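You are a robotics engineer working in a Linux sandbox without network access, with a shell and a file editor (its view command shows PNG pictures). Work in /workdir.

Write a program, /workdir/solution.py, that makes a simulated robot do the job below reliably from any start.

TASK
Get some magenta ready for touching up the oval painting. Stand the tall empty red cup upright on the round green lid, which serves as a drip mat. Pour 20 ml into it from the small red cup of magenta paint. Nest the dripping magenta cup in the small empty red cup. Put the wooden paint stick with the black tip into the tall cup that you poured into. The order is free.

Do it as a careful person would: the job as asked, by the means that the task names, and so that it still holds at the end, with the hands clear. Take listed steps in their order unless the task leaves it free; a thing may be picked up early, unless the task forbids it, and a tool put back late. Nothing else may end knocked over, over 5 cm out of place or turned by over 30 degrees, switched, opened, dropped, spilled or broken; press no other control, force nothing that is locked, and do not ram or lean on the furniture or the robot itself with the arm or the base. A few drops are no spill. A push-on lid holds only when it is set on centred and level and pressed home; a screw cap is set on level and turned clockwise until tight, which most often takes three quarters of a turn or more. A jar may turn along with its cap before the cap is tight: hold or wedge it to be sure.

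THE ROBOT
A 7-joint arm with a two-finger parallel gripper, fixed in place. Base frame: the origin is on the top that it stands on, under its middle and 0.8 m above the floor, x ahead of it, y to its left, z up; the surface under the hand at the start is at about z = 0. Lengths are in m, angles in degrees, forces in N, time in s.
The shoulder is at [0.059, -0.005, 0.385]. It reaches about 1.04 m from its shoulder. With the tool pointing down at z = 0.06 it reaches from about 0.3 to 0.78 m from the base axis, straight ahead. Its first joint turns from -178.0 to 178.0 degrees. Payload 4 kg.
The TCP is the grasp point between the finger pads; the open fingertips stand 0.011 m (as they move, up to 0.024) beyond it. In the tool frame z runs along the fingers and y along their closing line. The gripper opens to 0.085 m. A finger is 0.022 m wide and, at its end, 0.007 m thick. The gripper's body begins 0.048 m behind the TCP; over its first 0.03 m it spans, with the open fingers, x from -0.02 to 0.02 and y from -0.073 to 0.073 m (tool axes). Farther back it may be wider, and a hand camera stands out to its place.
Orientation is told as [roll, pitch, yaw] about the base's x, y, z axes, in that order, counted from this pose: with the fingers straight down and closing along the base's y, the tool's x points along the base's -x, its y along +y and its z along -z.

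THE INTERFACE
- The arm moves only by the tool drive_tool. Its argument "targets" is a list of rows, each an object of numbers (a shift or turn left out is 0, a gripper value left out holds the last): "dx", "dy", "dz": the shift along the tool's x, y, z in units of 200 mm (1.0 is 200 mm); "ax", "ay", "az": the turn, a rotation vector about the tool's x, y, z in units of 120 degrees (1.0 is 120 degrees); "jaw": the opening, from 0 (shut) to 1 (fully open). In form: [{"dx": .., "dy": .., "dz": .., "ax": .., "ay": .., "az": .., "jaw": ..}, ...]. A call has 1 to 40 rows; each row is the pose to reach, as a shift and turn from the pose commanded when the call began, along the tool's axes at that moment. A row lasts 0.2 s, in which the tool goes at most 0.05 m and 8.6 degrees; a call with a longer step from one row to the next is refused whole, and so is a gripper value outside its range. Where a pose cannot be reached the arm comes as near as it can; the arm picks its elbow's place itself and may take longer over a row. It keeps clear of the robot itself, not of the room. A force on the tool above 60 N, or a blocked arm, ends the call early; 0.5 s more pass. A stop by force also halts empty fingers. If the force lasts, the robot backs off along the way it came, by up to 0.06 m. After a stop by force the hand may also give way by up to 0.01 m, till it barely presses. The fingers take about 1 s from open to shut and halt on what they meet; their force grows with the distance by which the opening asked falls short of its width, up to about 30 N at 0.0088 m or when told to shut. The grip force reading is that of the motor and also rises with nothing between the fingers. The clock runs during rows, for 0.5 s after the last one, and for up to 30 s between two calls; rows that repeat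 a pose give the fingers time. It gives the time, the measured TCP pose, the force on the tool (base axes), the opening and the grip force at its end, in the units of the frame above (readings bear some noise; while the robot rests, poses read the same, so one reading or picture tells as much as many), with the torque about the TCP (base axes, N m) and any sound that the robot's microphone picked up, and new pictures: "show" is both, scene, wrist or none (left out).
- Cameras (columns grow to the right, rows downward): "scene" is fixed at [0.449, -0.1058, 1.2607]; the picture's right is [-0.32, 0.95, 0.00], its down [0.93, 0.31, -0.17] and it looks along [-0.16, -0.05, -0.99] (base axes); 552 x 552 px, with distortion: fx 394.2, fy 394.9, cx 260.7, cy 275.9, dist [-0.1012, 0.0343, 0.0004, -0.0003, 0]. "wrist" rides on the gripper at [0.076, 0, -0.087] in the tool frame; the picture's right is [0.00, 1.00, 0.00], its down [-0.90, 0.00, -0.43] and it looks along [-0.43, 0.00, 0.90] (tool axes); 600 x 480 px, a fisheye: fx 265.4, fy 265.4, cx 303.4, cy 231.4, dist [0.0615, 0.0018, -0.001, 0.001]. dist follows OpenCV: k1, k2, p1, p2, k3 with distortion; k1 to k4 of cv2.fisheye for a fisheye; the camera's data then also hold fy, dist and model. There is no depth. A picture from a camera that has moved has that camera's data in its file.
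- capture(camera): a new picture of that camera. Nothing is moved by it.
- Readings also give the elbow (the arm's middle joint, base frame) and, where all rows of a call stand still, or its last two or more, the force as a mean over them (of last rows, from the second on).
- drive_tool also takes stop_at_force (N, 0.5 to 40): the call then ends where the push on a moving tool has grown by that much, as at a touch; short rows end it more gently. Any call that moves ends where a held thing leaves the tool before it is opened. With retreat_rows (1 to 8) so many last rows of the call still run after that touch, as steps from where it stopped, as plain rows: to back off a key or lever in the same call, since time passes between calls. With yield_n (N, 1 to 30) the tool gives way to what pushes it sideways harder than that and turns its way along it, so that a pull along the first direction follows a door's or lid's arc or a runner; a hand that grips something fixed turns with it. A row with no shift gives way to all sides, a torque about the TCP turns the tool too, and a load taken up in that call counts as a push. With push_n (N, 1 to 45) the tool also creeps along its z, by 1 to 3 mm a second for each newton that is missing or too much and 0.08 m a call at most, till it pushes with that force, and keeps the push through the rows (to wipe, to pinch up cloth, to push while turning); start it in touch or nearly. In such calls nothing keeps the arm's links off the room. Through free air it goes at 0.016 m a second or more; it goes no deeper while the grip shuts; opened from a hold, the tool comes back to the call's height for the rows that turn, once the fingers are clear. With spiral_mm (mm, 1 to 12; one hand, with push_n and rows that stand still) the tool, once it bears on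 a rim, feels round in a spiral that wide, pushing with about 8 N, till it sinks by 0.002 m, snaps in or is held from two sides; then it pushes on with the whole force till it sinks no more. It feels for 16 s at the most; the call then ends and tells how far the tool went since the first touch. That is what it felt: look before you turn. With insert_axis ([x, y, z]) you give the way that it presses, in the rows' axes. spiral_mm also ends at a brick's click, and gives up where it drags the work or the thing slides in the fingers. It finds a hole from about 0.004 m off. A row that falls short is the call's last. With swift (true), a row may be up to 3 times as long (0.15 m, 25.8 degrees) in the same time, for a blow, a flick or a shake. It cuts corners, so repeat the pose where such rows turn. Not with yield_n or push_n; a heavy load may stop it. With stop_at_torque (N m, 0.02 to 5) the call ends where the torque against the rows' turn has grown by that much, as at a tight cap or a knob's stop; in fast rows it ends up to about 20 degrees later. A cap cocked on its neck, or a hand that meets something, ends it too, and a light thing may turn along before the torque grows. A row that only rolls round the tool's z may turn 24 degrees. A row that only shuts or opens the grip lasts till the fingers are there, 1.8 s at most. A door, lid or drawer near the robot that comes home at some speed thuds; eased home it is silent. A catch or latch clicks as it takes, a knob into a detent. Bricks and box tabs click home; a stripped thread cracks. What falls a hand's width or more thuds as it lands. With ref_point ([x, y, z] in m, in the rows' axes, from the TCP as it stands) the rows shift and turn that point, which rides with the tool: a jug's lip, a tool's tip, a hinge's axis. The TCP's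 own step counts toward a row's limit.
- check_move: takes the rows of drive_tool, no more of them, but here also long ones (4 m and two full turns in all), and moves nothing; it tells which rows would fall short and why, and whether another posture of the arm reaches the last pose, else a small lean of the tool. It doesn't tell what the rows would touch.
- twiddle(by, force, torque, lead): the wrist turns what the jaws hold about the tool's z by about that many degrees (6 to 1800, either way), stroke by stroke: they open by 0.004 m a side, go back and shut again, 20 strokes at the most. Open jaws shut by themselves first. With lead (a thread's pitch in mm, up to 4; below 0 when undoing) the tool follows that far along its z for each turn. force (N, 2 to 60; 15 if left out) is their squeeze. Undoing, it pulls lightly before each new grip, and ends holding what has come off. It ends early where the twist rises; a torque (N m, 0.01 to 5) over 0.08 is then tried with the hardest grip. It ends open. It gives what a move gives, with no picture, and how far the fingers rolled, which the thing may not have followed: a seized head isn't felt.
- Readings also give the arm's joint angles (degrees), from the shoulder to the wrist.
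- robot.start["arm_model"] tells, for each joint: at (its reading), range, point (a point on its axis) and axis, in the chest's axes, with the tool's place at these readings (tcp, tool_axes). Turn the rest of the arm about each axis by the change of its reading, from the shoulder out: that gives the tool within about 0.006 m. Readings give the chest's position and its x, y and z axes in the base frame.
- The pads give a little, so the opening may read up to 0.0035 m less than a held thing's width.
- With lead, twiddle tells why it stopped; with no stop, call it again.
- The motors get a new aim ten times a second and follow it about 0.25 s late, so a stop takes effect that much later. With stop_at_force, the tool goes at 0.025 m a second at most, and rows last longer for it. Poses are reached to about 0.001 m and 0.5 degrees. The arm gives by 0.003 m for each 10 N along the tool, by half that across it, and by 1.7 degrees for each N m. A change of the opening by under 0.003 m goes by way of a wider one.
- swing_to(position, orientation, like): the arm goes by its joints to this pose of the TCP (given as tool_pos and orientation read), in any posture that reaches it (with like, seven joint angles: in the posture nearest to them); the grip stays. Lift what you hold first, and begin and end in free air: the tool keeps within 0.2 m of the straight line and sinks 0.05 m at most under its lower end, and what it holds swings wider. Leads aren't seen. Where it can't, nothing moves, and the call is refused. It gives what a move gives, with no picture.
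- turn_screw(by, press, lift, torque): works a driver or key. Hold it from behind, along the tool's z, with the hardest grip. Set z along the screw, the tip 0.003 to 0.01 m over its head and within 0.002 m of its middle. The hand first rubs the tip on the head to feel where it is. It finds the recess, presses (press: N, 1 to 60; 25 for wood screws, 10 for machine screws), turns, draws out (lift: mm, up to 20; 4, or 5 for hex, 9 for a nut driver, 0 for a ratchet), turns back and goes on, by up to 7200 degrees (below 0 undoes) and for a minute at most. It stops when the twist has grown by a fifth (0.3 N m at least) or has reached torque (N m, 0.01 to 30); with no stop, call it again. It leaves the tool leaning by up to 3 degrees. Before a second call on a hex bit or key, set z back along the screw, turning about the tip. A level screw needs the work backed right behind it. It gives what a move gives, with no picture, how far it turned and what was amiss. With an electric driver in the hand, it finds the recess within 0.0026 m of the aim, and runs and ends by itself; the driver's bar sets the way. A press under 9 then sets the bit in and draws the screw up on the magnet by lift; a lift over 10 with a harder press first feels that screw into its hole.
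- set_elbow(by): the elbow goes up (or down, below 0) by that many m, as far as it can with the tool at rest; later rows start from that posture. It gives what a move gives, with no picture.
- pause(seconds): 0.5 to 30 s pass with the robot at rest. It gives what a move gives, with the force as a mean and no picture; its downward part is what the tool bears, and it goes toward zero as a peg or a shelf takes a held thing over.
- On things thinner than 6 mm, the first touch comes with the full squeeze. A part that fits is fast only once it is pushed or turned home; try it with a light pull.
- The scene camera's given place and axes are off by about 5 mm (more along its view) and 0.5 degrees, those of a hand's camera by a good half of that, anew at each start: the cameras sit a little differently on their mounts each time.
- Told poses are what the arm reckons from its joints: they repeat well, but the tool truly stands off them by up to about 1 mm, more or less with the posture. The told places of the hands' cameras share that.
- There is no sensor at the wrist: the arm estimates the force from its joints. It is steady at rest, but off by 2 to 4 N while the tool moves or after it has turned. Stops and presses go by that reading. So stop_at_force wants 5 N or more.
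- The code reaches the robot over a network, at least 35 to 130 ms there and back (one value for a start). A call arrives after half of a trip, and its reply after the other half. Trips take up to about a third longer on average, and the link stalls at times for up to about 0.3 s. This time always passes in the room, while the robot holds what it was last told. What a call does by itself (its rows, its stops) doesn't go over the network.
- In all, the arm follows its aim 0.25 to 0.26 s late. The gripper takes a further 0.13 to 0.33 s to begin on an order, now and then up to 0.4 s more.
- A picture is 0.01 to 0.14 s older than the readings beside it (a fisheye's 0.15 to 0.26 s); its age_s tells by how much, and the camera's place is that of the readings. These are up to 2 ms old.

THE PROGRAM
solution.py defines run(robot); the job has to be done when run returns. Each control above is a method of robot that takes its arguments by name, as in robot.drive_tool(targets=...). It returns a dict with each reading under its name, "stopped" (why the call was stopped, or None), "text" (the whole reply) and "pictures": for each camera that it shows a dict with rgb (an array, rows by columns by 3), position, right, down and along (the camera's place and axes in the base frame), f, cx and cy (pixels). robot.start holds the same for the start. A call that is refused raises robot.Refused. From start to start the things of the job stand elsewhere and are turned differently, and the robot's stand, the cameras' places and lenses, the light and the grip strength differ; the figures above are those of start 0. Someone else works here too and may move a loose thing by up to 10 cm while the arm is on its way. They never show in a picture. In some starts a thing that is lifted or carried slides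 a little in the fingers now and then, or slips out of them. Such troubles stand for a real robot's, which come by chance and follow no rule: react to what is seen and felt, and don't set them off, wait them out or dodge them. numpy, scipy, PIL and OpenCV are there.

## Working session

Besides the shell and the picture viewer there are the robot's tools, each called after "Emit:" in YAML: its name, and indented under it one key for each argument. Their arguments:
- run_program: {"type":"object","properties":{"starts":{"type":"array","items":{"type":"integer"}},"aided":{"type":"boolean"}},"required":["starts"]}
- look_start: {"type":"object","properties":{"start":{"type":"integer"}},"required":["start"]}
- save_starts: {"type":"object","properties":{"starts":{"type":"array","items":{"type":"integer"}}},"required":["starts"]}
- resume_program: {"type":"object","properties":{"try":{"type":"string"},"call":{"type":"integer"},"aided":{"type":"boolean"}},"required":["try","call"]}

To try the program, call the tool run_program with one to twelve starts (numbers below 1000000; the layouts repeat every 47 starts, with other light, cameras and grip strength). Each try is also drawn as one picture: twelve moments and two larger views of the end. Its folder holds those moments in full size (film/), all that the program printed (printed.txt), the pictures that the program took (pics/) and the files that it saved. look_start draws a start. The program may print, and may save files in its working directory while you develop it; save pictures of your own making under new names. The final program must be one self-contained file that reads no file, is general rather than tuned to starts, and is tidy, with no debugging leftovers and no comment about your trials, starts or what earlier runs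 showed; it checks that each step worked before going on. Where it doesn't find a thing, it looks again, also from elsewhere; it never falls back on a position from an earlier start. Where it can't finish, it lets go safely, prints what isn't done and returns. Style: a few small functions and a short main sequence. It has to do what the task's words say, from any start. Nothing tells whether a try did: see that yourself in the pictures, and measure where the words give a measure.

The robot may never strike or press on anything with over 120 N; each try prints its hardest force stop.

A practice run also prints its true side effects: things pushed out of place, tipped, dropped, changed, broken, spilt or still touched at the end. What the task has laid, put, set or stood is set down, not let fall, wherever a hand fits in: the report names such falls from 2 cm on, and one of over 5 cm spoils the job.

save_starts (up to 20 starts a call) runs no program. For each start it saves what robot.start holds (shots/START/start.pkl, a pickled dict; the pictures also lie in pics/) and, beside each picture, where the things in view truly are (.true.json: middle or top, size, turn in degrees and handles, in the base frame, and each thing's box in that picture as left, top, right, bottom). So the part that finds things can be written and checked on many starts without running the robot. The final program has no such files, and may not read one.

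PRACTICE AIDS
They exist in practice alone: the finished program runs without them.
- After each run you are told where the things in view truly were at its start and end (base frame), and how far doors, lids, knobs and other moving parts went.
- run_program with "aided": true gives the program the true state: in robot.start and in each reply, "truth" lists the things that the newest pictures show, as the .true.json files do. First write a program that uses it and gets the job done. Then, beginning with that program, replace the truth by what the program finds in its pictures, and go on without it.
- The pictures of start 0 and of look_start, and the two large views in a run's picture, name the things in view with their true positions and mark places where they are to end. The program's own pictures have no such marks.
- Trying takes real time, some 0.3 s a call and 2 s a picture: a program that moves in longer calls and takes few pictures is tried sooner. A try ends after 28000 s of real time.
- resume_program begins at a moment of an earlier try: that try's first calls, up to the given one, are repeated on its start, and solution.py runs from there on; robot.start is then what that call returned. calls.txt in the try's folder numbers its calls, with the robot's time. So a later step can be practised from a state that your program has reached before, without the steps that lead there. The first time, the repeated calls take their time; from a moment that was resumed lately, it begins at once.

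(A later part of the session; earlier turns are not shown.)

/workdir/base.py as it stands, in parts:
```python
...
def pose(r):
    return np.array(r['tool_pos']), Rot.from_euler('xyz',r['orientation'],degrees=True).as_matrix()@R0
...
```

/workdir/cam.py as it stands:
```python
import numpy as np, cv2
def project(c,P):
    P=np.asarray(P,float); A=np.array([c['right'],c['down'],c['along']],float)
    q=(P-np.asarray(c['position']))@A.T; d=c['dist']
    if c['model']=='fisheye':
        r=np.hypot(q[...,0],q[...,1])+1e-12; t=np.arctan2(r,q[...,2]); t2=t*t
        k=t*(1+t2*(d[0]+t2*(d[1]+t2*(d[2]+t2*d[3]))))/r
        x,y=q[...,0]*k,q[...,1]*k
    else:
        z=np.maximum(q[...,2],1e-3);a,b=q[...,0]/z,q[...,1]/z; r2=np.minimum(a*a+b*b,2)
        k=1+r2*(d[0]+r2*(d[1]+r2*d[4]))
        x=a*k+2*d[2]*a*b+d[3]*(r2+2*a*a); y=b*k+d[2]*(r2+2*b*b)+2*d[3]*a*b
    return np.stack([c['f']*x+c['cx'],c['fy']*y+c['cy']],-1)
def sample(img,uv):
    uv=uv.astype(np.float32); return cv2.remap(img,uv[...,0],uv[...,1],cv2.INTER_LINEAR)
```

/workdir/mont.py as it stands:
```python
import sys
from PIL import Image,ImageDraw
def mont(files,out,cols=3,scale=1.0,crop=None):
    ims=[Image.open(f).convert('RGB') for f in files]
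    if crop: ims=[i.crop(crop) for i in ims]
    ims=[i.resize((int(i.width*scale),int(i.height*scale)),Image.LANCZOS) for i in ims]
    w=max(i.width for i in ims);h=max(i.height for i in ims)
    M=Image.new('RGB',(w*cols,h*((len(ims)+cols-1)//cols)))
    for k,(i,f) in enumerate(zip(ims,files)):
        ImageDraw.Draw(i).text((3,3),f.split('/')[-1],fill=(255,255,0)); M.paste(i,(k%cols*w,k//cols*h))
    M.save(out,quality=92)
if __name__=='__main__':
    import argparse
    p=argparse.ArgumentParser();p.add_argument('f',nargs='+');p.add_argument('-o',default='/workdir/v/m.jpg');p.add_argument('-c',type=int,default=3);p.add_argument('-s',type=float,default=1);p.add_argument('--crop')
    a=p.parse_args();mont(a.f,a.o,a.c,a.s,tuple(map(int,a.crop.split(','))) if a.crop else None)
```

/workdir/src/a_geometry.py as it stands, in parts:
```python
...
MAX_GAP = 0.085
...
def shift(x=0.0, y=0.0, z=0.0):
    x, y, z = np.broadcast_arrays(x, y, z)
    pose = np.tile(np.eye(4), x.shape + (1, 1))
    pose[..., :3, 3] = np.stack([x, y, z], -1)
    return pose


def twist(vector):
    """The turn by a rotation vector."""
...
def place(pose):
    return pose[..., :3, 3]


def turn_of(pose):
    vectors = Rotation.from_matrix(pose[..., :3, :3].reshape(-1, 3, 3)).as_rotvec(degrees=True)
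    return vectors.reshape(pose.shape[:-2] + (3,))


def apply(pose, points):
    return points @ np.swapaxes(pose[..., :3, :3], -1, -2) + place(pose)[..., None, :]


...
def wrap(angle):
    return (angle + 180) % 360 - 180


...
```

Emit:
run_program:
  starts: [0,8,10,26,35,38]
  aided: true

```text
start 0: the program ran to its end; ended at 50 s after 46 calls; force stops 0; side effects: none; picture: runs/018_start0/film.png
truly, at the start (base frame, m): mixing cup middle [0.023, -0.502, 0.043], turned -131.0 degrees; tub lid middle [0.727, 0.05, 0.005], turned -38.0 degrees; cup of magenta paint middle [0.465, -0.162, 0.024], turned -16.0 degrees; spare paint cup middle [0.305, -0.07, 0.024], turned 144.0 degrees; paint stick middle [0.457, -0.056, 0.001], turned 56.0 degrees; oval painting middle [0.682, -0.273, 0.063], turned 165.0 degrees; cup of black paint middle [0.305, -0.185, 0.043], turned 180.0 degrees; cup of purple paint middle [0.32, -0.295, 0.024], turned 111.0 degrees; cup of yellow paint middle [0.325, -0.385, 0.024], turned 110.0 degrees; yoghurt pot middle [0.583, -0.473, 0.03], turned -37.0 degrees
truly, at the end (base frame, m): mixing cup middle [0.023, -0.502, 0.043], turned -131.0 degrees; tub lid middle [0.727, 0.05, 0.005], turned -38.0 degrees; cup of magenta paint middle [0.465, -0.162, 0.024], turned -16.0 degrees; spare paint cup middle [0.305, -0.07, 0.024], turned 144.0 degrees; paint stick middle [0.457, -0.056, 0.001], turned 56.0 degrees; yoghurt pot middle [0.672, -0.208, 0.03], turned 80.0 degrees; oval painting middle [0.682, -0.273, 0.063], turned 165.0 degrees
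truly, parts that move: dial turns from 0 (shut) to 355 (open) degrees: 0 at the start, 0 to 0 on the way, 0 at the end; medium pump slides from 0 (shut) to 13 (open) mm: -0 at the start, -0 to -0 on the way, -0 at the end; kitchen scale tare button slides from 0 (shut) to 2 (open) mm: -0 at the start, -0 to -0 on the way, -0 at the end; small spray bottle trigger turns from 0 (shut) to 20 (open) degrees: -0 at the start, -0 to -0 on the way, -0 at the end

start 8: the program ran to its end; ended at 54 s after 46 calls; force stops 0; side effects: none; picture: runs/018_start8/film.png
truly, at the start (base frame, m): mixing cup middle [0.875, -0.219, 0.043], turned 25.0 degrees; tub lid middle [0.219, -0.301, 0.005], turned 21.0 degrees; cup of magenta paint middle [0.547, -0.054, 0.024], turned 126.0 degrees; spare paint cup middle [0.351, -0.203, 0.024], turned -169.0 degrees; paint stick middle [0.455, -0.445, 0.001], turned 45.0 degrees; oval painting middle [0.347, 0.039, 0.063], turned -60.0 degrees; yoghurt pot middle [0.558, 0.11, 0.03], turned 98.0 degrees
truly, at the end (base frame, m): mixing cup middle [0.875, -0.219, 0.043], turned 25.0 degrees; tub lid middle [0.219, -0.301, 0.005], turned 21.0 degrees; cup of magenta paint middle [0.547, -0.054, 0.024], turned 126.0 degrees; spare paint cup middle [0.351, -0.203, 0.024], turned -169.0 degrees; paint stick middle [0.455, -0.445, 0.001], turned 45.0 degrees; yoghurt pot middle [0.308, -0.014, 0.03], turned -145.0 degrees; oval painting middle [0.347, 0.039, 0.063], turned -60.0 degrees; cup of black paint middle [0.552, -0.29, 0.043], turned -45.0 degrees
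truly, parts that move: blower switch slides from 0 (shut) to 9 (open) mm: 0 at the start, 0 to 0 on the way, 0 at the end; spinner knob turns from 0 (shut) to 90 (open) degrees: 0 at the start, 0 to 0 on the way, 0 at the end; spinner platter turns from 0 (shut) to 360 (open) degrees: 0 at the start, 0 to 0 on the way, 0 at the end; kitchen scale tare button slides from 0 (shut) to 2 (open) mm: -0 at the start, -0 to -0 on the way, -0 at the end; medium pump slides from 0 (shut) to 13 (open) mm: -0 at the start, -0 to -0 on the way, -0 at the end; small spray bottle trigger turns from 0 (shut) to 20 (open) degrees: -0 at the start, -0 to -0 on the way, -0 at the end

start 10: the program ran to its end; ended at 53 s after 46 calls; force stops 0; side effects: none; picture: runs/018_start10/film.png
truly, at the start (base frame, m): mixing cup middle [0.492, 0.034, 0.043], turned -124.0 degrees; tub lid middle [-0.017, 0.751, 0.005], turned -58.0 degrees; cup of magenta paint middle [0.216, 0.458, 0.024], turned -16.0 degrees; spare paint cup middle [0.164, 0.533, 0.024], turned 127.0 degrees; paint stick middle [0.092, 0.434, 0.001], turned -52.0 degrees; medium pump middle [0.6, -0.01, 0.196], slid to -0.0 (shut 0.0, open 0.013); small spray bottle trigger middle [0.299, -0.05, 0.18], turned to -0.0 degrees (shut 0.0, open 20.0); kitchen roll middle [0.685, 0.15, 0.115], turned -90.0 degrees; small spray bottle middle [0.33, -0.05, 0.112], turned 0.0 degrees; cup of yellow paint middle [0.385, 0.325, 0.024], turned -160.0 degrees; sponge middle [0.524, 0.311, 0.016]; cup of purple paint middle [0.295, 0.32, 0.024], turned -159.0 degrees; medium jug middle [0.62, -0.01, 0.082], turned -90.0 degrees; kitchen scale middle [0.24, 0.13, 0.009], turned -90.0 degrees;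 stick pot middle [0.65, 0.31, 0.049], turned -90.0 degrees; cup of black paint middle [0.185, 0.305, 0.043], turned -90.0 degrees
truly, at the end (base frame, m): mixing cup middle [0.492, 0.034, 0.043], turned -124.0 degrees; tub lid middle [-0.017, 0.751, 0.005], turned -58.0 degrees; cup of magenta paint middle [0.216, 0.458, 0.024], turned -16.0 degrees; spare paint cup middle [0.164, 0.533, 0.024], turned 127.0 degrees; paint stick middle [0.092, 0.434, 0.001], turned -52.0 degrees; yoghurt pot middle [0.208, 0.673, 0.03], turned 170.0 degrees; oval painting middle [0.273, 0.682, 0.063], turned -105.0 degrees
truly, parts that move: medium pump slides from 0 (shut) to 13 (open) mm: -0 at the start, -0 to -0 on the way, -0 at the end; small spray bottle trigger turns from 0 (shut) to 20 (open) degrees: -0 at the start, -0 to -0 on the way, -0 at the end; dial turns from 0 (shut) to 355 (open) degrees: 0 at the start, 0 to 0 on the way, 0 at the end; kitchen scale tare button slides from 0 (shut) to 2 (open) mm: -0 at the start, -0 to -0 on the way, -0 at the end

start 26: the program ran to its end; ended at 50 s after 44 calls; force stops 0; side effects: none; picture: runs/018_start26/film.png
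truly, at the start (base frame, m): mixing cup middle [0.41, -0.463, 0.043], turned 25.0 degrees; tub lid middle [0.032, 0.254, 0.005], turned -64.0 degrees; cup of magenta paint middle [0.397, -0.103, 0.024], turned -22.0 degrees; spare paint cup middle [0.03, -0.241, 0.024], turned -38.0 degrees; paint stick middle [-0.075, -0.39, 0.001], turned -46.0 degrees; kitchen roll middle [0.685, -0.35, 0.115], turned -90.0 degrees; sponge middle [0.524, -0.189, 0.016]; medium pump middle [0.6, -0.51, 0.196], slid to -0.0 (shut 0.0, open 0.013); cup of yellow paint middle [0.385, -0.175, 0.024], turned -160.0 degrees; stick pot middle [0.65, -0.19, 0.049], turned -90.0 degrees; cup of purple paint middle [0.295, -0.18, 0.024], turned -159.0 degrees; small spray bottle trigger middle [0.299, -0.55, 0.18], turned to -0.0 degrees (shut 0.0, open 20.0); medium jug middle [0.62, -0.51, 0.082], turned -90.0 degrees; small spray bottle middle [0.33, -0.55, 0.112], turned 0.0 degrees; cup of black paint middle [0.185, -0.195, 0.043], turned -90.0 degrees; kitchen scale middle [0.24, -0.37, 0.009], turned -90.0 degrees
truly, at the end (base frame, m): mixing cup middle [0.41, -0.463, 0.043], turned 25.0 degrees; tub lid middle [0.032, 0.254, 0.005], turned -64.0 degrees; cup of magenta paint middle [0.397, -0.103, 0.024], turned -22.0 degrees; spare paint cup middle [0.03, -0.241, 0.024], turned -38.0 degrees; paint stick middle [-0.075, -0.39, 0.001], turned -46.0 degrees; kitchen scale tare button middle [0.154, -0.425, 0.019], slid to -0.0 (shut 0.0, open 0.002); cup of black paint middle [0.185, -0.195, 0.043], turned -90.0 degrees; dial middle [0.18, -0.54, 0.048], turned to 0.0 degrees (shut 0.0, open 355.0); kitchen scale middle [0.24, -0.37, 0.009], turned -90.0 degrees; kitchen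 timer middle [0.18, -0.54, 0.017], turned -80.0 degrees; small spray bottle trigger middle [0.299, -0.55, 0.18], turned to -0.0 degrees (shut 0.0, open 20.0)
truly, parts that move: medium pump slides from 0 (shut) to 13 (open) mm: -0 at the start, -0 to -0 on the way, -0 at the end; small spray bottle trigger turns from 0 (shut) to 20 (open) degrees: -0 at the start, -0 to -0 on the way, -0 at the end; kitchen scale tare button slides from 0 (shut) to 2 (open) mm: -0 at the start, -0 to -0 on the way, -0 at the end; dial turns from 0 (shut) to 355 (open) degrees: 0 at the start, 0 to 0 on the way, 0 at the end; blower switch slides from 0 (shut) to 9 (open) mm: 0 at the start, 0 to 0 on the way, 0 at the end
cannot tub lid

start 35: the program ran to its end; ended at 47 s after 46 calls; force stops 0; side effects: none; picture: runs/018_start35/film.png
truly, at the start (base frame, m): mixing cup middle [0.465, -0.803, 0.043], turned -56.0 degrees; tub lid middle [0.144, -0.269, 0.005], turned 147.0 degrees; cup of magenta paint middle [0.413, -0.35, 0.024], turned -29.0 degrees; spare paint cup middle [0.072, -0.38, 0.024], turned 132.0 degrees; paint stick middle [-0.014, -0.588, 0.001], turned 20.0 degrees; cup of black paint middle [0.185, -0.495, 0.043], turned -90.0 degrees; cup of purple paint middle [0.295, -0.48, 0.024], turned -159.0 degrees
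truly, at the end (base frame, m): mixing cup middle [0.465, -0.803, 0.043], turned -56.0 degrees; tub lid middle [0.144, -0.269, 0.005], turned 147.0 degrees; cup of magenta paint middle [0.413, -0.35, 0.024], turned -29.0 degrees; spare paint cup middle [0.072, -0.38, 0.024], turned 132.0 degrees; paint stick middle [-0.014, -0.588, 0.001], turned 20.0 degrees; oval painting middle [0.272, -0.118, 0.063], turned -105.0 degrees; cup of black paint middle [0.185, -0.495, 0.043], turned -90.0 degrees; cup of purple paint middle [0.295, -0.48, 0.024], turned -159.0 degrees; yoghurt pot middle [0.472, -0.217, 0.03], turned 53.0 degrees; cup of yellow paint middle [0.385, -0.475, 0.024], turned -160.0 degrees
truly, parts that move: kitchen scale tare button slides from 0 (shut) to 2 (open) mm: -0 at the start, -0 to -0 on the way, -0 at the end; blower switch slides from 0 (shut) to 9 (open) mm: 0 at the start, 0 to 0 on the way, 0 at the end; spinner knob turns from 0 (shut) to 90 (open) degrees: 0 at the start, 0 to 0 on the way, 0 at the end; small spray bottle trigger turns from 0 (shut) to 20 (open) degrees: -0 at the start, -0 to -0 on the way, -0 at the end; medium pump slides from 0 (shut) to 13 (open) mm: -0 at the start, -0 to -0 on the way, -0 at the end; dial turns from 0 (shut) to 355 (open) degrees: 0 at the start, 0 to 0 on the way, 0 at the end

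start 38: the program ran to its end; ended at 55 s after 46 calls; force stops 0; side effects: none; picture: runs/018_start38/film.png
truly, at the start (base frame, m): mixing cup middle [0.977, -0.306, 0.043], turned 34.0 degrees; tub lid middle [0.25, -0.218, 0.005], turned -12.0 degrees; cup of magenta paint middle [0.547, -0.136, 0.024], turned 37.0 degrees; spare paint cup middle [0.441, -0.143, 0.024], turned 45.0 degrees; paint stick middle [0.342, -0.372, 0.001], turned 23.0 degrees; cup of black paint middle [0.552, -0.29, 0.043], turned -45.0 degrees; oval painting middle [0.347, 0.039, 0.063], turned -60.0 degrees; cup of purple paint middle [0.619, -0.201, 0.024], turned -114.0 degrees
truly, at the end (base frame, m): mixing cup middle [0.977, -0.306, 0.043], turned 34.0 degrees; tub lid middle [0.25, -0.218, 0.005], turned -12.0 degrees; cup of magenta paint middle [0.547, -0.136, 0.024], turned 37.0 degrees; spare paint cup middle [0.441, -0.143, 0.024], turned 45.0 degrees; paint stick middle [0.342, -0.372, 0.001], turned 23.0 degrees; yoghurt pot middle [0.308, -0.014, 0.03], turned -145.0 degrees; oval painting middle [0.347, 0.039, 0.063], turned -60.0 degrees; cup of black paint middle [0.552, -0.29, 0.043], turned -45.0 degrees
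truly, parts that move: blower switch slides from 0 (shut) to 9 (open) mm: 0 at the start, 0 to 0 on the way, 0 at the end; spinner platter turns from 0 (shut) to 360 (open) degrees: 0 at the start, 0 to 0 on the way, 0 at the end; kitchen scale tare button slides from 0 (shut) to 2 (open) mm: -0 at the start, -0 to -0 on the way, -0 at the end; medium pump slides from 0 (shut) to 13 (open) mm: -0 at the start, -0 to -0 on the way, -0 at the end; dial turns from 0 (shut) to 355 (open) degrees: 0 at the start, 0 to 0 on the way, 0 at the end; small spray bottle trigger turns from 0 (shut) to 20 (open) degrees: -0 at the start, -0 to -0 on the way, -0 at the end
```

```bash
cd /workdir && python3 mont.py $(ls runs/018_start38/pics/*wrist.png | tail -n 15) -c 4 -s 0.75; python3 -c "
import pickle,numpy as np
for s in (26,38,8):
  for p in pickle.load(open(f'runs/018_start{s}/pics.pkl','rb'))[0][::2]: print(s,p['tag'],np.round(p['q']).astype(int).tolist())
"
```

```text
26 in-80 [-59, 2, 22, 114, -1, 64, 2]
26 in0 [-16, 3, -16, 113, 1, 64, 0]
26 in80 [30, 5, -53, 112, 5, 64, -5]
26 out40 [12, 14, -33, 111, 18, 29, -16]
26 out-40 [-46, 11, -7, 112, 3, 27, -2]
26 mixing cup [-52, 24, 1, 105, 0, 33, 0]
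26 spare paint cup [-73, -4, 24, 137, 2, 41, -2]
38 in-80 [-57, 2, 24, 114, -1, 65, 2]
38 in0 [-14, 3, -14, 113, 1, 65, 0]
38 in80 [28, 6, -56, 112, 6, 65, -7]
38 out40 [12, 14, -34, 111, 20, 28, -18]
38 out-40 [-45, 11, -6, 112, 2, 27, -1]
38 mixing cup [-19, 63, 0, 41, 1, 31, -1]
38 spare paint cup [-23, 9, -3, 124, 1, 39, -1]
38 tub lid [-38, -3, 10, 137, 1, 41, -2]
8 in-80 [-46, 2, 36, 114, -2, 64, 3]
8 in0 [-4, 2, -4, 114, 0, 64, 0]
8 in80 [39, 4, -43, 112, 3, 64, -3]
8 out40 [19, 13, -24, 111, 12, 28, -10]
8 out-40 [-36, 11, 5, 112, -4, 27, 4]
8 mixing cup [-14, 47, 3, 73, -5, 21, 4]
8 spare paint cup [-22, 4, 15, 130, -2, 41, 3]
8 tub lid [-36, 2, 27, 132, -1, 41, 2]
```

View /workdir/v/m.jpg

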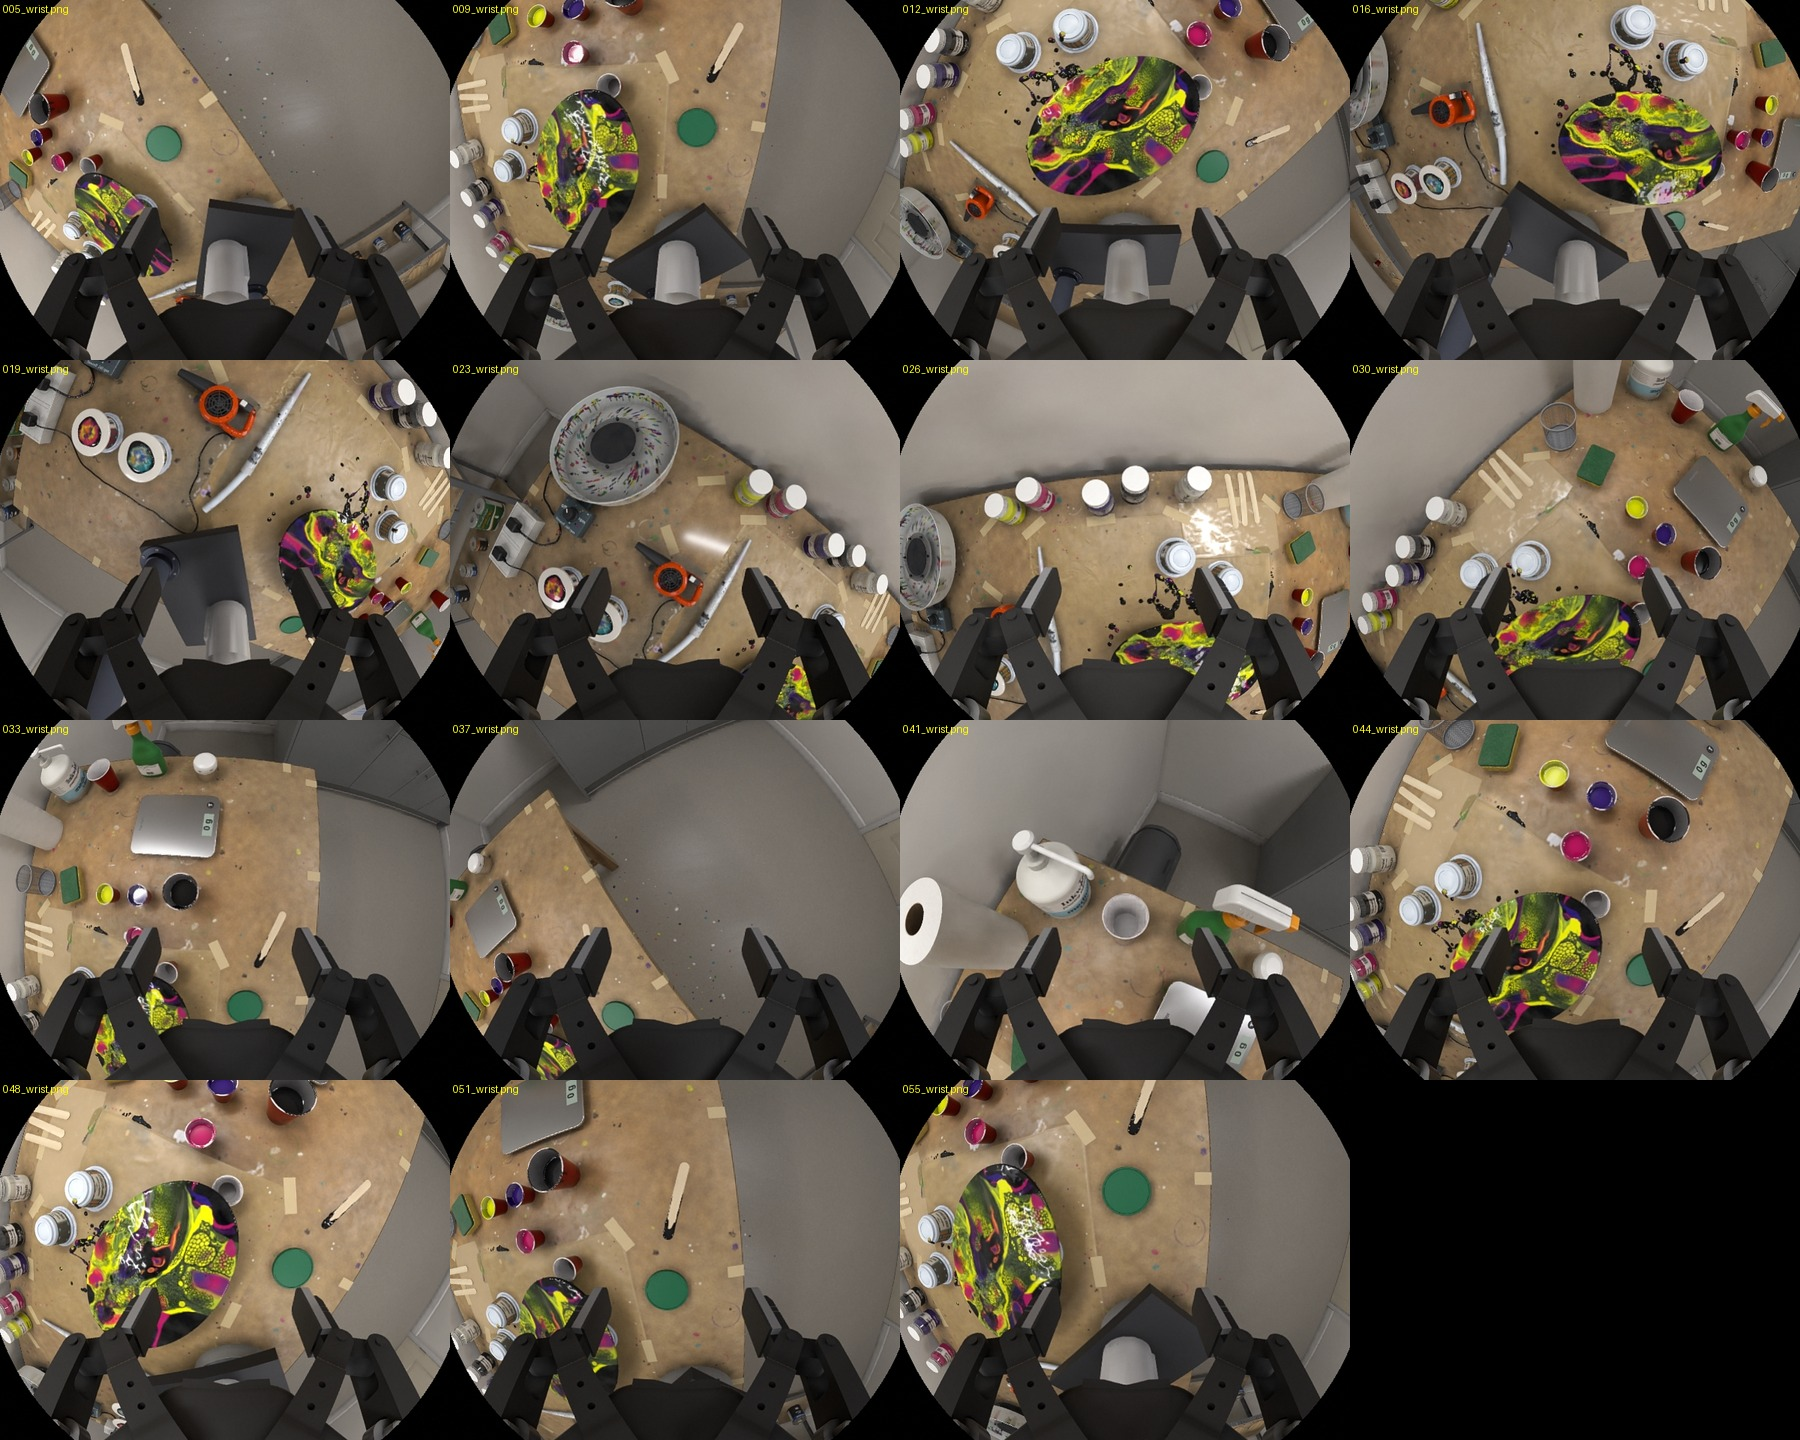

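```bash
cd /workdir && cat > t2.py <<'EOF'
import pickle,numpy as np,cv2,glob
from cam import *;from lay import *
np.set_printoptions(precision=2,suppress=True,linewidth=200)
def hsv(c): return cv2.cvtColor(np.float32(c).reshape(1,-1,3),cv2.COLOR_RGB2HSV)[0]
M=[]
for s in range(47):
    c=pickle.load(open(f'shots/{s}/start.pkl','rb'))['pictures']['wrist']
    im=cv2.GaussianBlur(c['rgb'],(0,0),1).astype(np.float32);H=cv2.cvtColor(im,cv2.COLOR_RGB2HSV)
    m=(H[...,0]>15)&(H[...,0]<50)&(H[...,1]>.25)&(H[...,1]<.65)&(H[...,2]>70)
    med=np.median(im[m],0);fing=np.median(im[400:470,250:350].reshape(-1,3),0)
    M.append(np.r_[med,hsv(med)[0],m.mean(),fing,np.std((c['rgb']-im)[m])])
M=np.array(M);print(np.percentile(M,[0,10,50,90,100],axis=0))
# class colours after normalising
REF=np.array([165,130,95.])
out={}
for f in sorted(glob.glob('runs/018_*/pics.pkl')):
    pics,T=pickle.load(open(f,'rb'))
    for c in pics:
        im=cv2.GaussianBlur(c['rgb'],(0,0),.7).astype(np.float32);H=cv2.cvtColor(im,cv2.COLOR_RGB2HSV)
        m=(H[...,0]>15)&(H[...,0]<50)&(H[...,1]>.25)&(H[...,1]<.65)&(H[...,2]>70)
        im=im*REF/np.median(im[m],0);im=im.astype(np.float32)
        if c['tag'] not in T: continue
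        def add(k,P): out.setdefault(k,[]).append(hsv(sample(im,project(c,P)[None])[0]))
        a=np.linspace(0,6.28,24);rg=lambda n,r,z:np.c_[T[n]['centre'][0]+r*np.cos(a),T[n]['centre'][1]+r*np.sin(a),a*0+z]
        n=c['tag']
        if n=='mixing cup': add('tall in',np.r_[rg(n,.025,.085),rg(n,.01,.085)])
        if n=='spare paint cup': add('spare in',rg(n,.01,.048))
        if n=='cup of magenta paint':
            add('mag',rg(n,.01,.048))
            for k in('cup of black paint','cup of purple paint'):
                if k in T: add(k,rg(k,.012,T[k]['foot_top_z'][1]))
        if n=='tub lid': add('lid',rg(n,.02,.01))
        if n=='paint stick':
            y=np.radians(T[n]['yaw']+90);d=np.array([np.cos(y),np.sin(y),0]);p=np.array(T[n]['centre'])
            add('wood',p+np.linspace(-.06,.02,20)[:,None]*d);add('tip',p+np.linspace(.06,.068,8)[:,None]*d)
            add('beside',p+np.linspace(-.06,.06,20)[:,None]*d+[-d[1]*.025,d[0]*.025,0])
for k,v in out.items(): print(k,np.percentile(np.concatenate(v),[3,25,50,75,97],axis=0).T.tolist().__repr__() if 0 else np.percentile(np.concatenate(v),[3,25,50,75,97],axis=0).T.ravel())
EOF
python3 t2.py
```

```text
[[134.   113.    81.    31.58   0.32 134.     0.21  20.    18.    15.     1.86]
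 [146.8  125.2   93.    32.8    0.35 146.8    0.27  24.    22.    19.     2.38]
 [168.   138.   101.    34.69   0.38 168.     0.34  28.    26.    24.     3.54]
 [189.   159.   119.4   37.24   0.42 189.     0.37  33.8   32.4   29.8    4.73]
 [216.   176.   128.    38.18   0.44 216.     0.39  41.    41.    40.     5.58]]
tall in [  6.75  13.34  17.95  21.32  24.71   0.07   0.09   0.12   0.14   0.16 104.7  130.36 150.98 165.26 192.33]
mag [334.92 336.12 336.88 337.26 338.01   0.86   0.87   0.88   0.89   0.94 163.14 175.99 182.87 187.46 199.21]
cup of black paint [  4.91  11.16  17.26 299.81 356.93   0.06   0.09   0.11   0.12   0.15  12.61  21.29  40.39  59.19 143.01]
cup of purple paint [259.76 261.31 263.15 267.71 287.5    0.13   0.34   0.48   0.7    0.74  71.04  86.6  100.45 109.69 150.35]
spare in [  8.05  12.71  16.33  19.46  24.64   0.08   0.11   0.13   0.15   0.2   44.26  60.27  73.16  91.08 111.48]
wood [ 30.15  31.09  31.63  32.3   33.93   0.26   0.28   0.28   0.29   0.29 221.79 224.19 227.28 229.66 233.73]
tip [  3.49   7.42  16.71  28.85 355.47   0.08   0.09   0.1    0.13   0.24  28.88  32.45  33.58  34.62  57.03]
beside [ 27.94  29.27  29.71  30.69  33.93   0.35   0.41   0.42   0.43   0.46 151.79 162.81 169.1  173.1  211.29]
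lid [143.74 144.88 146.07 146.91 148.73   0.49   0.51   0.52   0.53   0.54  80.28 103.99 106.21 108.14 111.43]
```

```bash
cd /workdir && cat > src/c_view.py <<'EOF'


# ---------------------------------------------------------------- pictures

TABLE, WOOD, RED, MAGENTA, GREEN, PALE, BLACK, SEEN = (1 << bit for bit in range(8))
PAPER_RGB = np.array([168, 138, 101], np.float32)
ZOOM = 2


def hand_shape(gap):
    """Spheres (x, y, z, radius) in the tool frame that cover the hand at this opening."""
    tip = np.interp(gap, [0, 0.03, 0.06, MAX_GAP], [0.024, 0.0235, 0.019, 0.011])
    side = gap / 2
    half = [(x, side + 0.004, tip - back, 0.005) for x in (-0.006, 0.006) for back in (0.005, 0.013, 0.021)]
    half += [(0, side + 0.006, tip - 0.033, 0.012), (0, side + 0.014, tip - 0.052, 0.018),
             (0, side / 2 + 0.034, -0.068, 0.02), (0, 0.03, -0.085, 0.028), (0.06, 0.026, -0.151, 0.024)]
    middle = [(0, 0, -0.075, 0.027), (-0.042, 0, -0.1, 0.022), (0.08, 0, -0.1, 0.021), (0.05, 0, -0.115, 0.02)]
    middle += [(0, 0, z, 0.04) for z in (-0.115, -0.15, -0.19, -0.23)] + [(0, 0, -0.275, 0.05), (0, 0, -0.31, 0.055)]
    return np.array(half + [(x, -y, z, radius) for x, y, z, radius in half] + middle)


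def balanced(rgb, paper):
    """The picture with its colours scaled so that the table paper is PAPER_RGB, and the paper's own colour."""
    rgb = cv2.GaussianBlur(rgb.astype(np.float32), (0, 0), 0.7)
    hue, saturation, value = cv2.split(cv2.cvtColor(rgb, cv2.COLOR_RGB2HSV))
    brown = (hue > 15) & (hue < 50) & (saturation > 0.25) & (saturation < 0.65) & (value > 70)
    if brown.mean() > 0.03:
        paper = np.median(rgb[brown], axis=0)
    return rgb * (PAPER_RGB / paper), paper


def colour_classes(rgb):
    hue, saturation, value = cv2.split(cv2.cvtColor(rgb, cv2.COLOR_RGB2HSV))

    def tinted(middle, spread, weakest, strongest, darkest):
        return ((np.abs(wrap(hue - middle)) < spread) & (saturation > weakest)
                & (saturation <= strongest) & (value > darkest))

    table = tinted(34, 12, 0.2, 0.62, 40).astype(np.uint8)
    classes = {TABLE: cv2.erode(table, np.ones((5, 5), np.uint8)),
               WOOD: tinted(34, 14, 0.15, 0.32, 130),
               RED: tinted(6, 13, 0.58, 1, 25),
               MAGENTA: tinted(330, 21, 0.2, 1, 45),
               GREEN: tinted(145, 30, 0.22, 1, 30),
               PALE: (saturation <= 0.2) & (value > 42),
               BLACK: (value < 80) & (saturation < 0.35)}
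    return sum(mask.astype(np.uint8) * np.uint8(bit) for bit, mask in classes.items())


class View:
    """A picture of the wrist camera, its pixels sorted into colour classes."""

    def __init__(self, picture, hand, gap, paper):
        self.lens = {key: picture[key] for key in ("f", "fy", "cx", "cy", "dist")}
        self.pose = shift(*picture["position"])
        self.pose[:3, :3] = np.transpose([picture[axis] for axis in ("right", "down", "along")])
        self.rgb, self.paper = balanced(picture["rgb"], paper)
        self.classes = colour_classes(cv2.resize(self.rgb, None, fx=ZOOM, fy=ZOOM))
        seen = np.zeros_like(self.classes)
        scale = ZOOM * picture["f"]
        cv2.circle(seen, (int(ZOOM * picture["cx"]), int(ZOOM * picture["cy"])), int(1.15 * scale), SEEN, -1)
        spheres = hand_shape(gap)
        spheres = spheres[(spheres[:, 2] > -0.09)]
        centres = apply(hand, spheres[:, :3])
        sizes = 1.15 * scale * np.arcsin(spheres[:, 3] / norm(centres - place(self.pose), axis=1))
        for centre, size in zip(ZOOM * self.pixels(centres), sizes):
            cv2.circle(seen, tuple(centre.astype(int).tolist()), int(size), 0, -1)
        seen[[0, -1]] = seen[:, [0, -1]] = 0
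        self.classes = np.where(seen > 0, self.classes | seen, 0).astype(np.uint8)

    def pixels(self, points):
        x, y, z = np.moveaxis((points - place(self.pose)) @ self.pose[:3, :3], -1, 0)
        off_axis = np.hypot(x, y) + 1e-9
        angle = np.arctan2(off_axis, z)
        bent = np.polyval([*self.lens["dist"][3::-1], 1], np.minimum(angle, 1.5) ** 2) * angle / off_axis
        return np.stack([self.lens["f"] * x * bent + self.lens["cx"], self.lens["fy"] * y * bent + self.lens["cy"]], -1)

    def classes_at(self, points):
        index = np.clip((self.pixels(points) + 0.5) * ZOOM, 0, np.array(self.classes.shape[::-1]) - 1).astype(int)
        return self.classes[index[..., 1], index[..., 0]]

    def colours_at(self, points):
        """The colours at a two-dimensional array of points."""
        return cv2.remap(self.rgb, self.pixels(points).astype(np.float32), None, cv2.INTER_LINEAR)


def table_grid(step, z=0.0):
    """Points all over the part of the room that the arm can reach."""
    x, y = np.meshgrid(np.arange(-0.3, 1.2, step), np.arange(-1.0, 1.0, step), indexing="ij")
    return np.stack([x, y, np.full_like(x, z)], -1)


def paper_marks(views):
    """Pairs of views, each with the places where both of them put the same marks on the table paper."""
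    grid = table_grid(0.002)
    maps = []
    for view in views:
        grey = view.colours_at(grid).mean(axis=-1)
        detail = cv2.GaussianBlur(grey, (0, 0), 0.8) - cv2.GaussianBlur(grey, (0, 0), 5)
        paper = cv2.blur((view.classes_at(grid) & TABLE > 0).astype(np.float32), (15, 15)) > 0.85
        maps.append((view, np.clip(128 + 4 * detail, 0, 255).astype(np.uint8), paper))
    for index, (first, image, paper) in enumerate(maps):
        for second, other, other_paper in maps[:index]:
            corners = cv2.goodFeaturesToTrack(image, 40, 0.05, 12, mask=(paper & other_paper).astype(np.uint8))
            if corners is None:
                continue
            there, found, misfit = cv2.calcOpticalFlowPyrLK(image, other, corners, None, winSize=(15, 15), maxLevel=1)
            good = (found[:, 0] > 0) & (misfit[:, 0] < 12) & (norm(there - corners, axis=-1)[:, 0] < 8)
            yield [(view, grid[0, 0] + 0.002 * spots[good, 0] @ [[0, 1, 0], [1, 0, 0]])
                   for view, spots in ((first, corners), (second, there))]


def mount_error(views):
    """How the camera truly sits against its told pose, found by making the views agree on the table."""
    pairs = [[(view.pose, apply(inv(view.pose), marks)) for view, marks in pair] for pair in paper_marks(views)]

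    def correction(values):
        return shift(*0.003 * values[:3]) @ twist(0.3 * values[3:])

    def on_table(camera, sights):
        rays = sights @ camera[:3, :3].T
        return place(camera)[:2] - rays[:, :2] * place(camera)[2] / rays[:, 2:]

    def misfits(values):
        fix = correction(values)
        gaps = [on_table(a @ fix, a_sights) - on_table(b @ fix, b_sights) for (a, a_sights), (b, b_sights) in pairs]
        return np.concatenate([values / 2, *(gap.ravel() / 0.001 for gap in gaps)])

    rough = optimize.least_squares(misfits, np.zeros(6), loss="soft_l1").x
    return correction(optimize.least_squares(misfits, rough, loss="cauchy").x)
EOF
cat > dev.py <<'EOF'
import pickle,glob,time,sys,os
src=''.join(open(f).read() for f in sorted(glob.glob('/workdir/src/*.py')))
exec(compile(src,'src','exec'))
np.set_printoptions(precision=3,suppress=True,linewidth=200)
def load(f):
    pics,T=pickle.load(open(f,'rb'));paper=PAPER_RGB;V=[]
    for p in pics:
        v=View(p,p['pose'],p['gap'],paper);paper=v.paper;v.tag=p['tag'];v.hand=p['pose'];V.append(v)
    return V,T
def paint(v):
    im=np.zeros(v.classes.shape+(3,),np.uint8);im[v.classes&SEEN>0]=(0,0,160)
    for b,c in((TABLE,(150,110,60)),(WOOD,(255,220,120)),(RED,(255,0,0)),(MAGENTA,(255,0,255)),(GREEN,(0,200,0)),(BLACK,(40,40,40)),(PALE,(220,220,220))): im[v.classes&b>0]=c
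    return cv2.resize(im,v.rgb.shape[1::-1],interpolation=cv2.INTER_AREA)
def tile(ims,cols,f='/workdir/v/m.jpg',s=1):
    ims=[np.clip(i,0,255).astype(np.uint8) for i in ims];ims+=[ims[0]*0]*(-len(ims)%cols)
    M=np.vstack([np.hstack(ims[k:k+cols]) for k in range(0,len(ims),cols)])
    cv2.imwrite(f,cv2.resize(M,None,fx=s,fy=s,interpolation=cv2.INTER_AREA if s<1 else cv2.INTER_CUBIC)[...,::-1],[1,92])
EOF
cat > t3.py <<'EOF'
from dev import *
ims=[]
for f in sorted(glob.glob('runs/018_*/pics.pkl')):
    t=time.time();V,T=load(f);t1=time.time();M=mount_error(V[:10]);M2=mount_error(V[3:]);print(f,place(M)*1e3,turn_of(M),'|',place(M2)*1e3,turn_of(M2),round(t1-t,1),round(time.time()-t1,1))
    if '38' in f or '_start0' in f:
        for k in((1,10) if '38' in f else(11,)): ims+=[V[k].rgb*np.where(V[k].classes[::2,::2,None]>0,1,[1,2,3]),paint(V[k])]
tile(ims,2)
EOF
python3 t3.py
```

```text
runs/018_start0/pics.pkl [ 3.237 -1.645 -4.881] [-0.215 -0.091  0.152] | [ 3.4   -1.375 -4.244] [-0.207 -0.068  0.18 ] 2.8 6.9
runs/018_start10/pics.pkl [0.028 2.27  3.16 ] [-0.157  0.081  0.089] | [0.311 0.584 2.801] [-0.246  0.084  0.14 ] 3.4 5.6
runs/018_start26/pics.pkl [ 6.838  4.844 -1.487] [ 0.141 -0.271  0.085] | [ 5.948  5.073 -1.886] [ 0.198 -0.236  0.071] 3.6 6.0
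runs/018_start35/pics.pkl [1.05  0.859 1.032] [ 0.153 -0.093 -0.076] | [1.438 0.19  1.377] [ 0.056 -0.039  0.01 ] 2.4 5.6
runs/018_start38/pics.pkl [ 1.124 -0.511 -0.466] [ 0.504  0.074 -0.091] | [ 0.826 -0.657 -0.548] [ 0.514  0.104 -0.066] 2.5 5.4
runs/018_start8/pics.pkl [ 0.579 -0.165 -0.845] [-0.107  0.216 -0.023] | [-0.022 -0.249 -1.105] [-0.081  0.246 -0.044] 2.1 5.6
```

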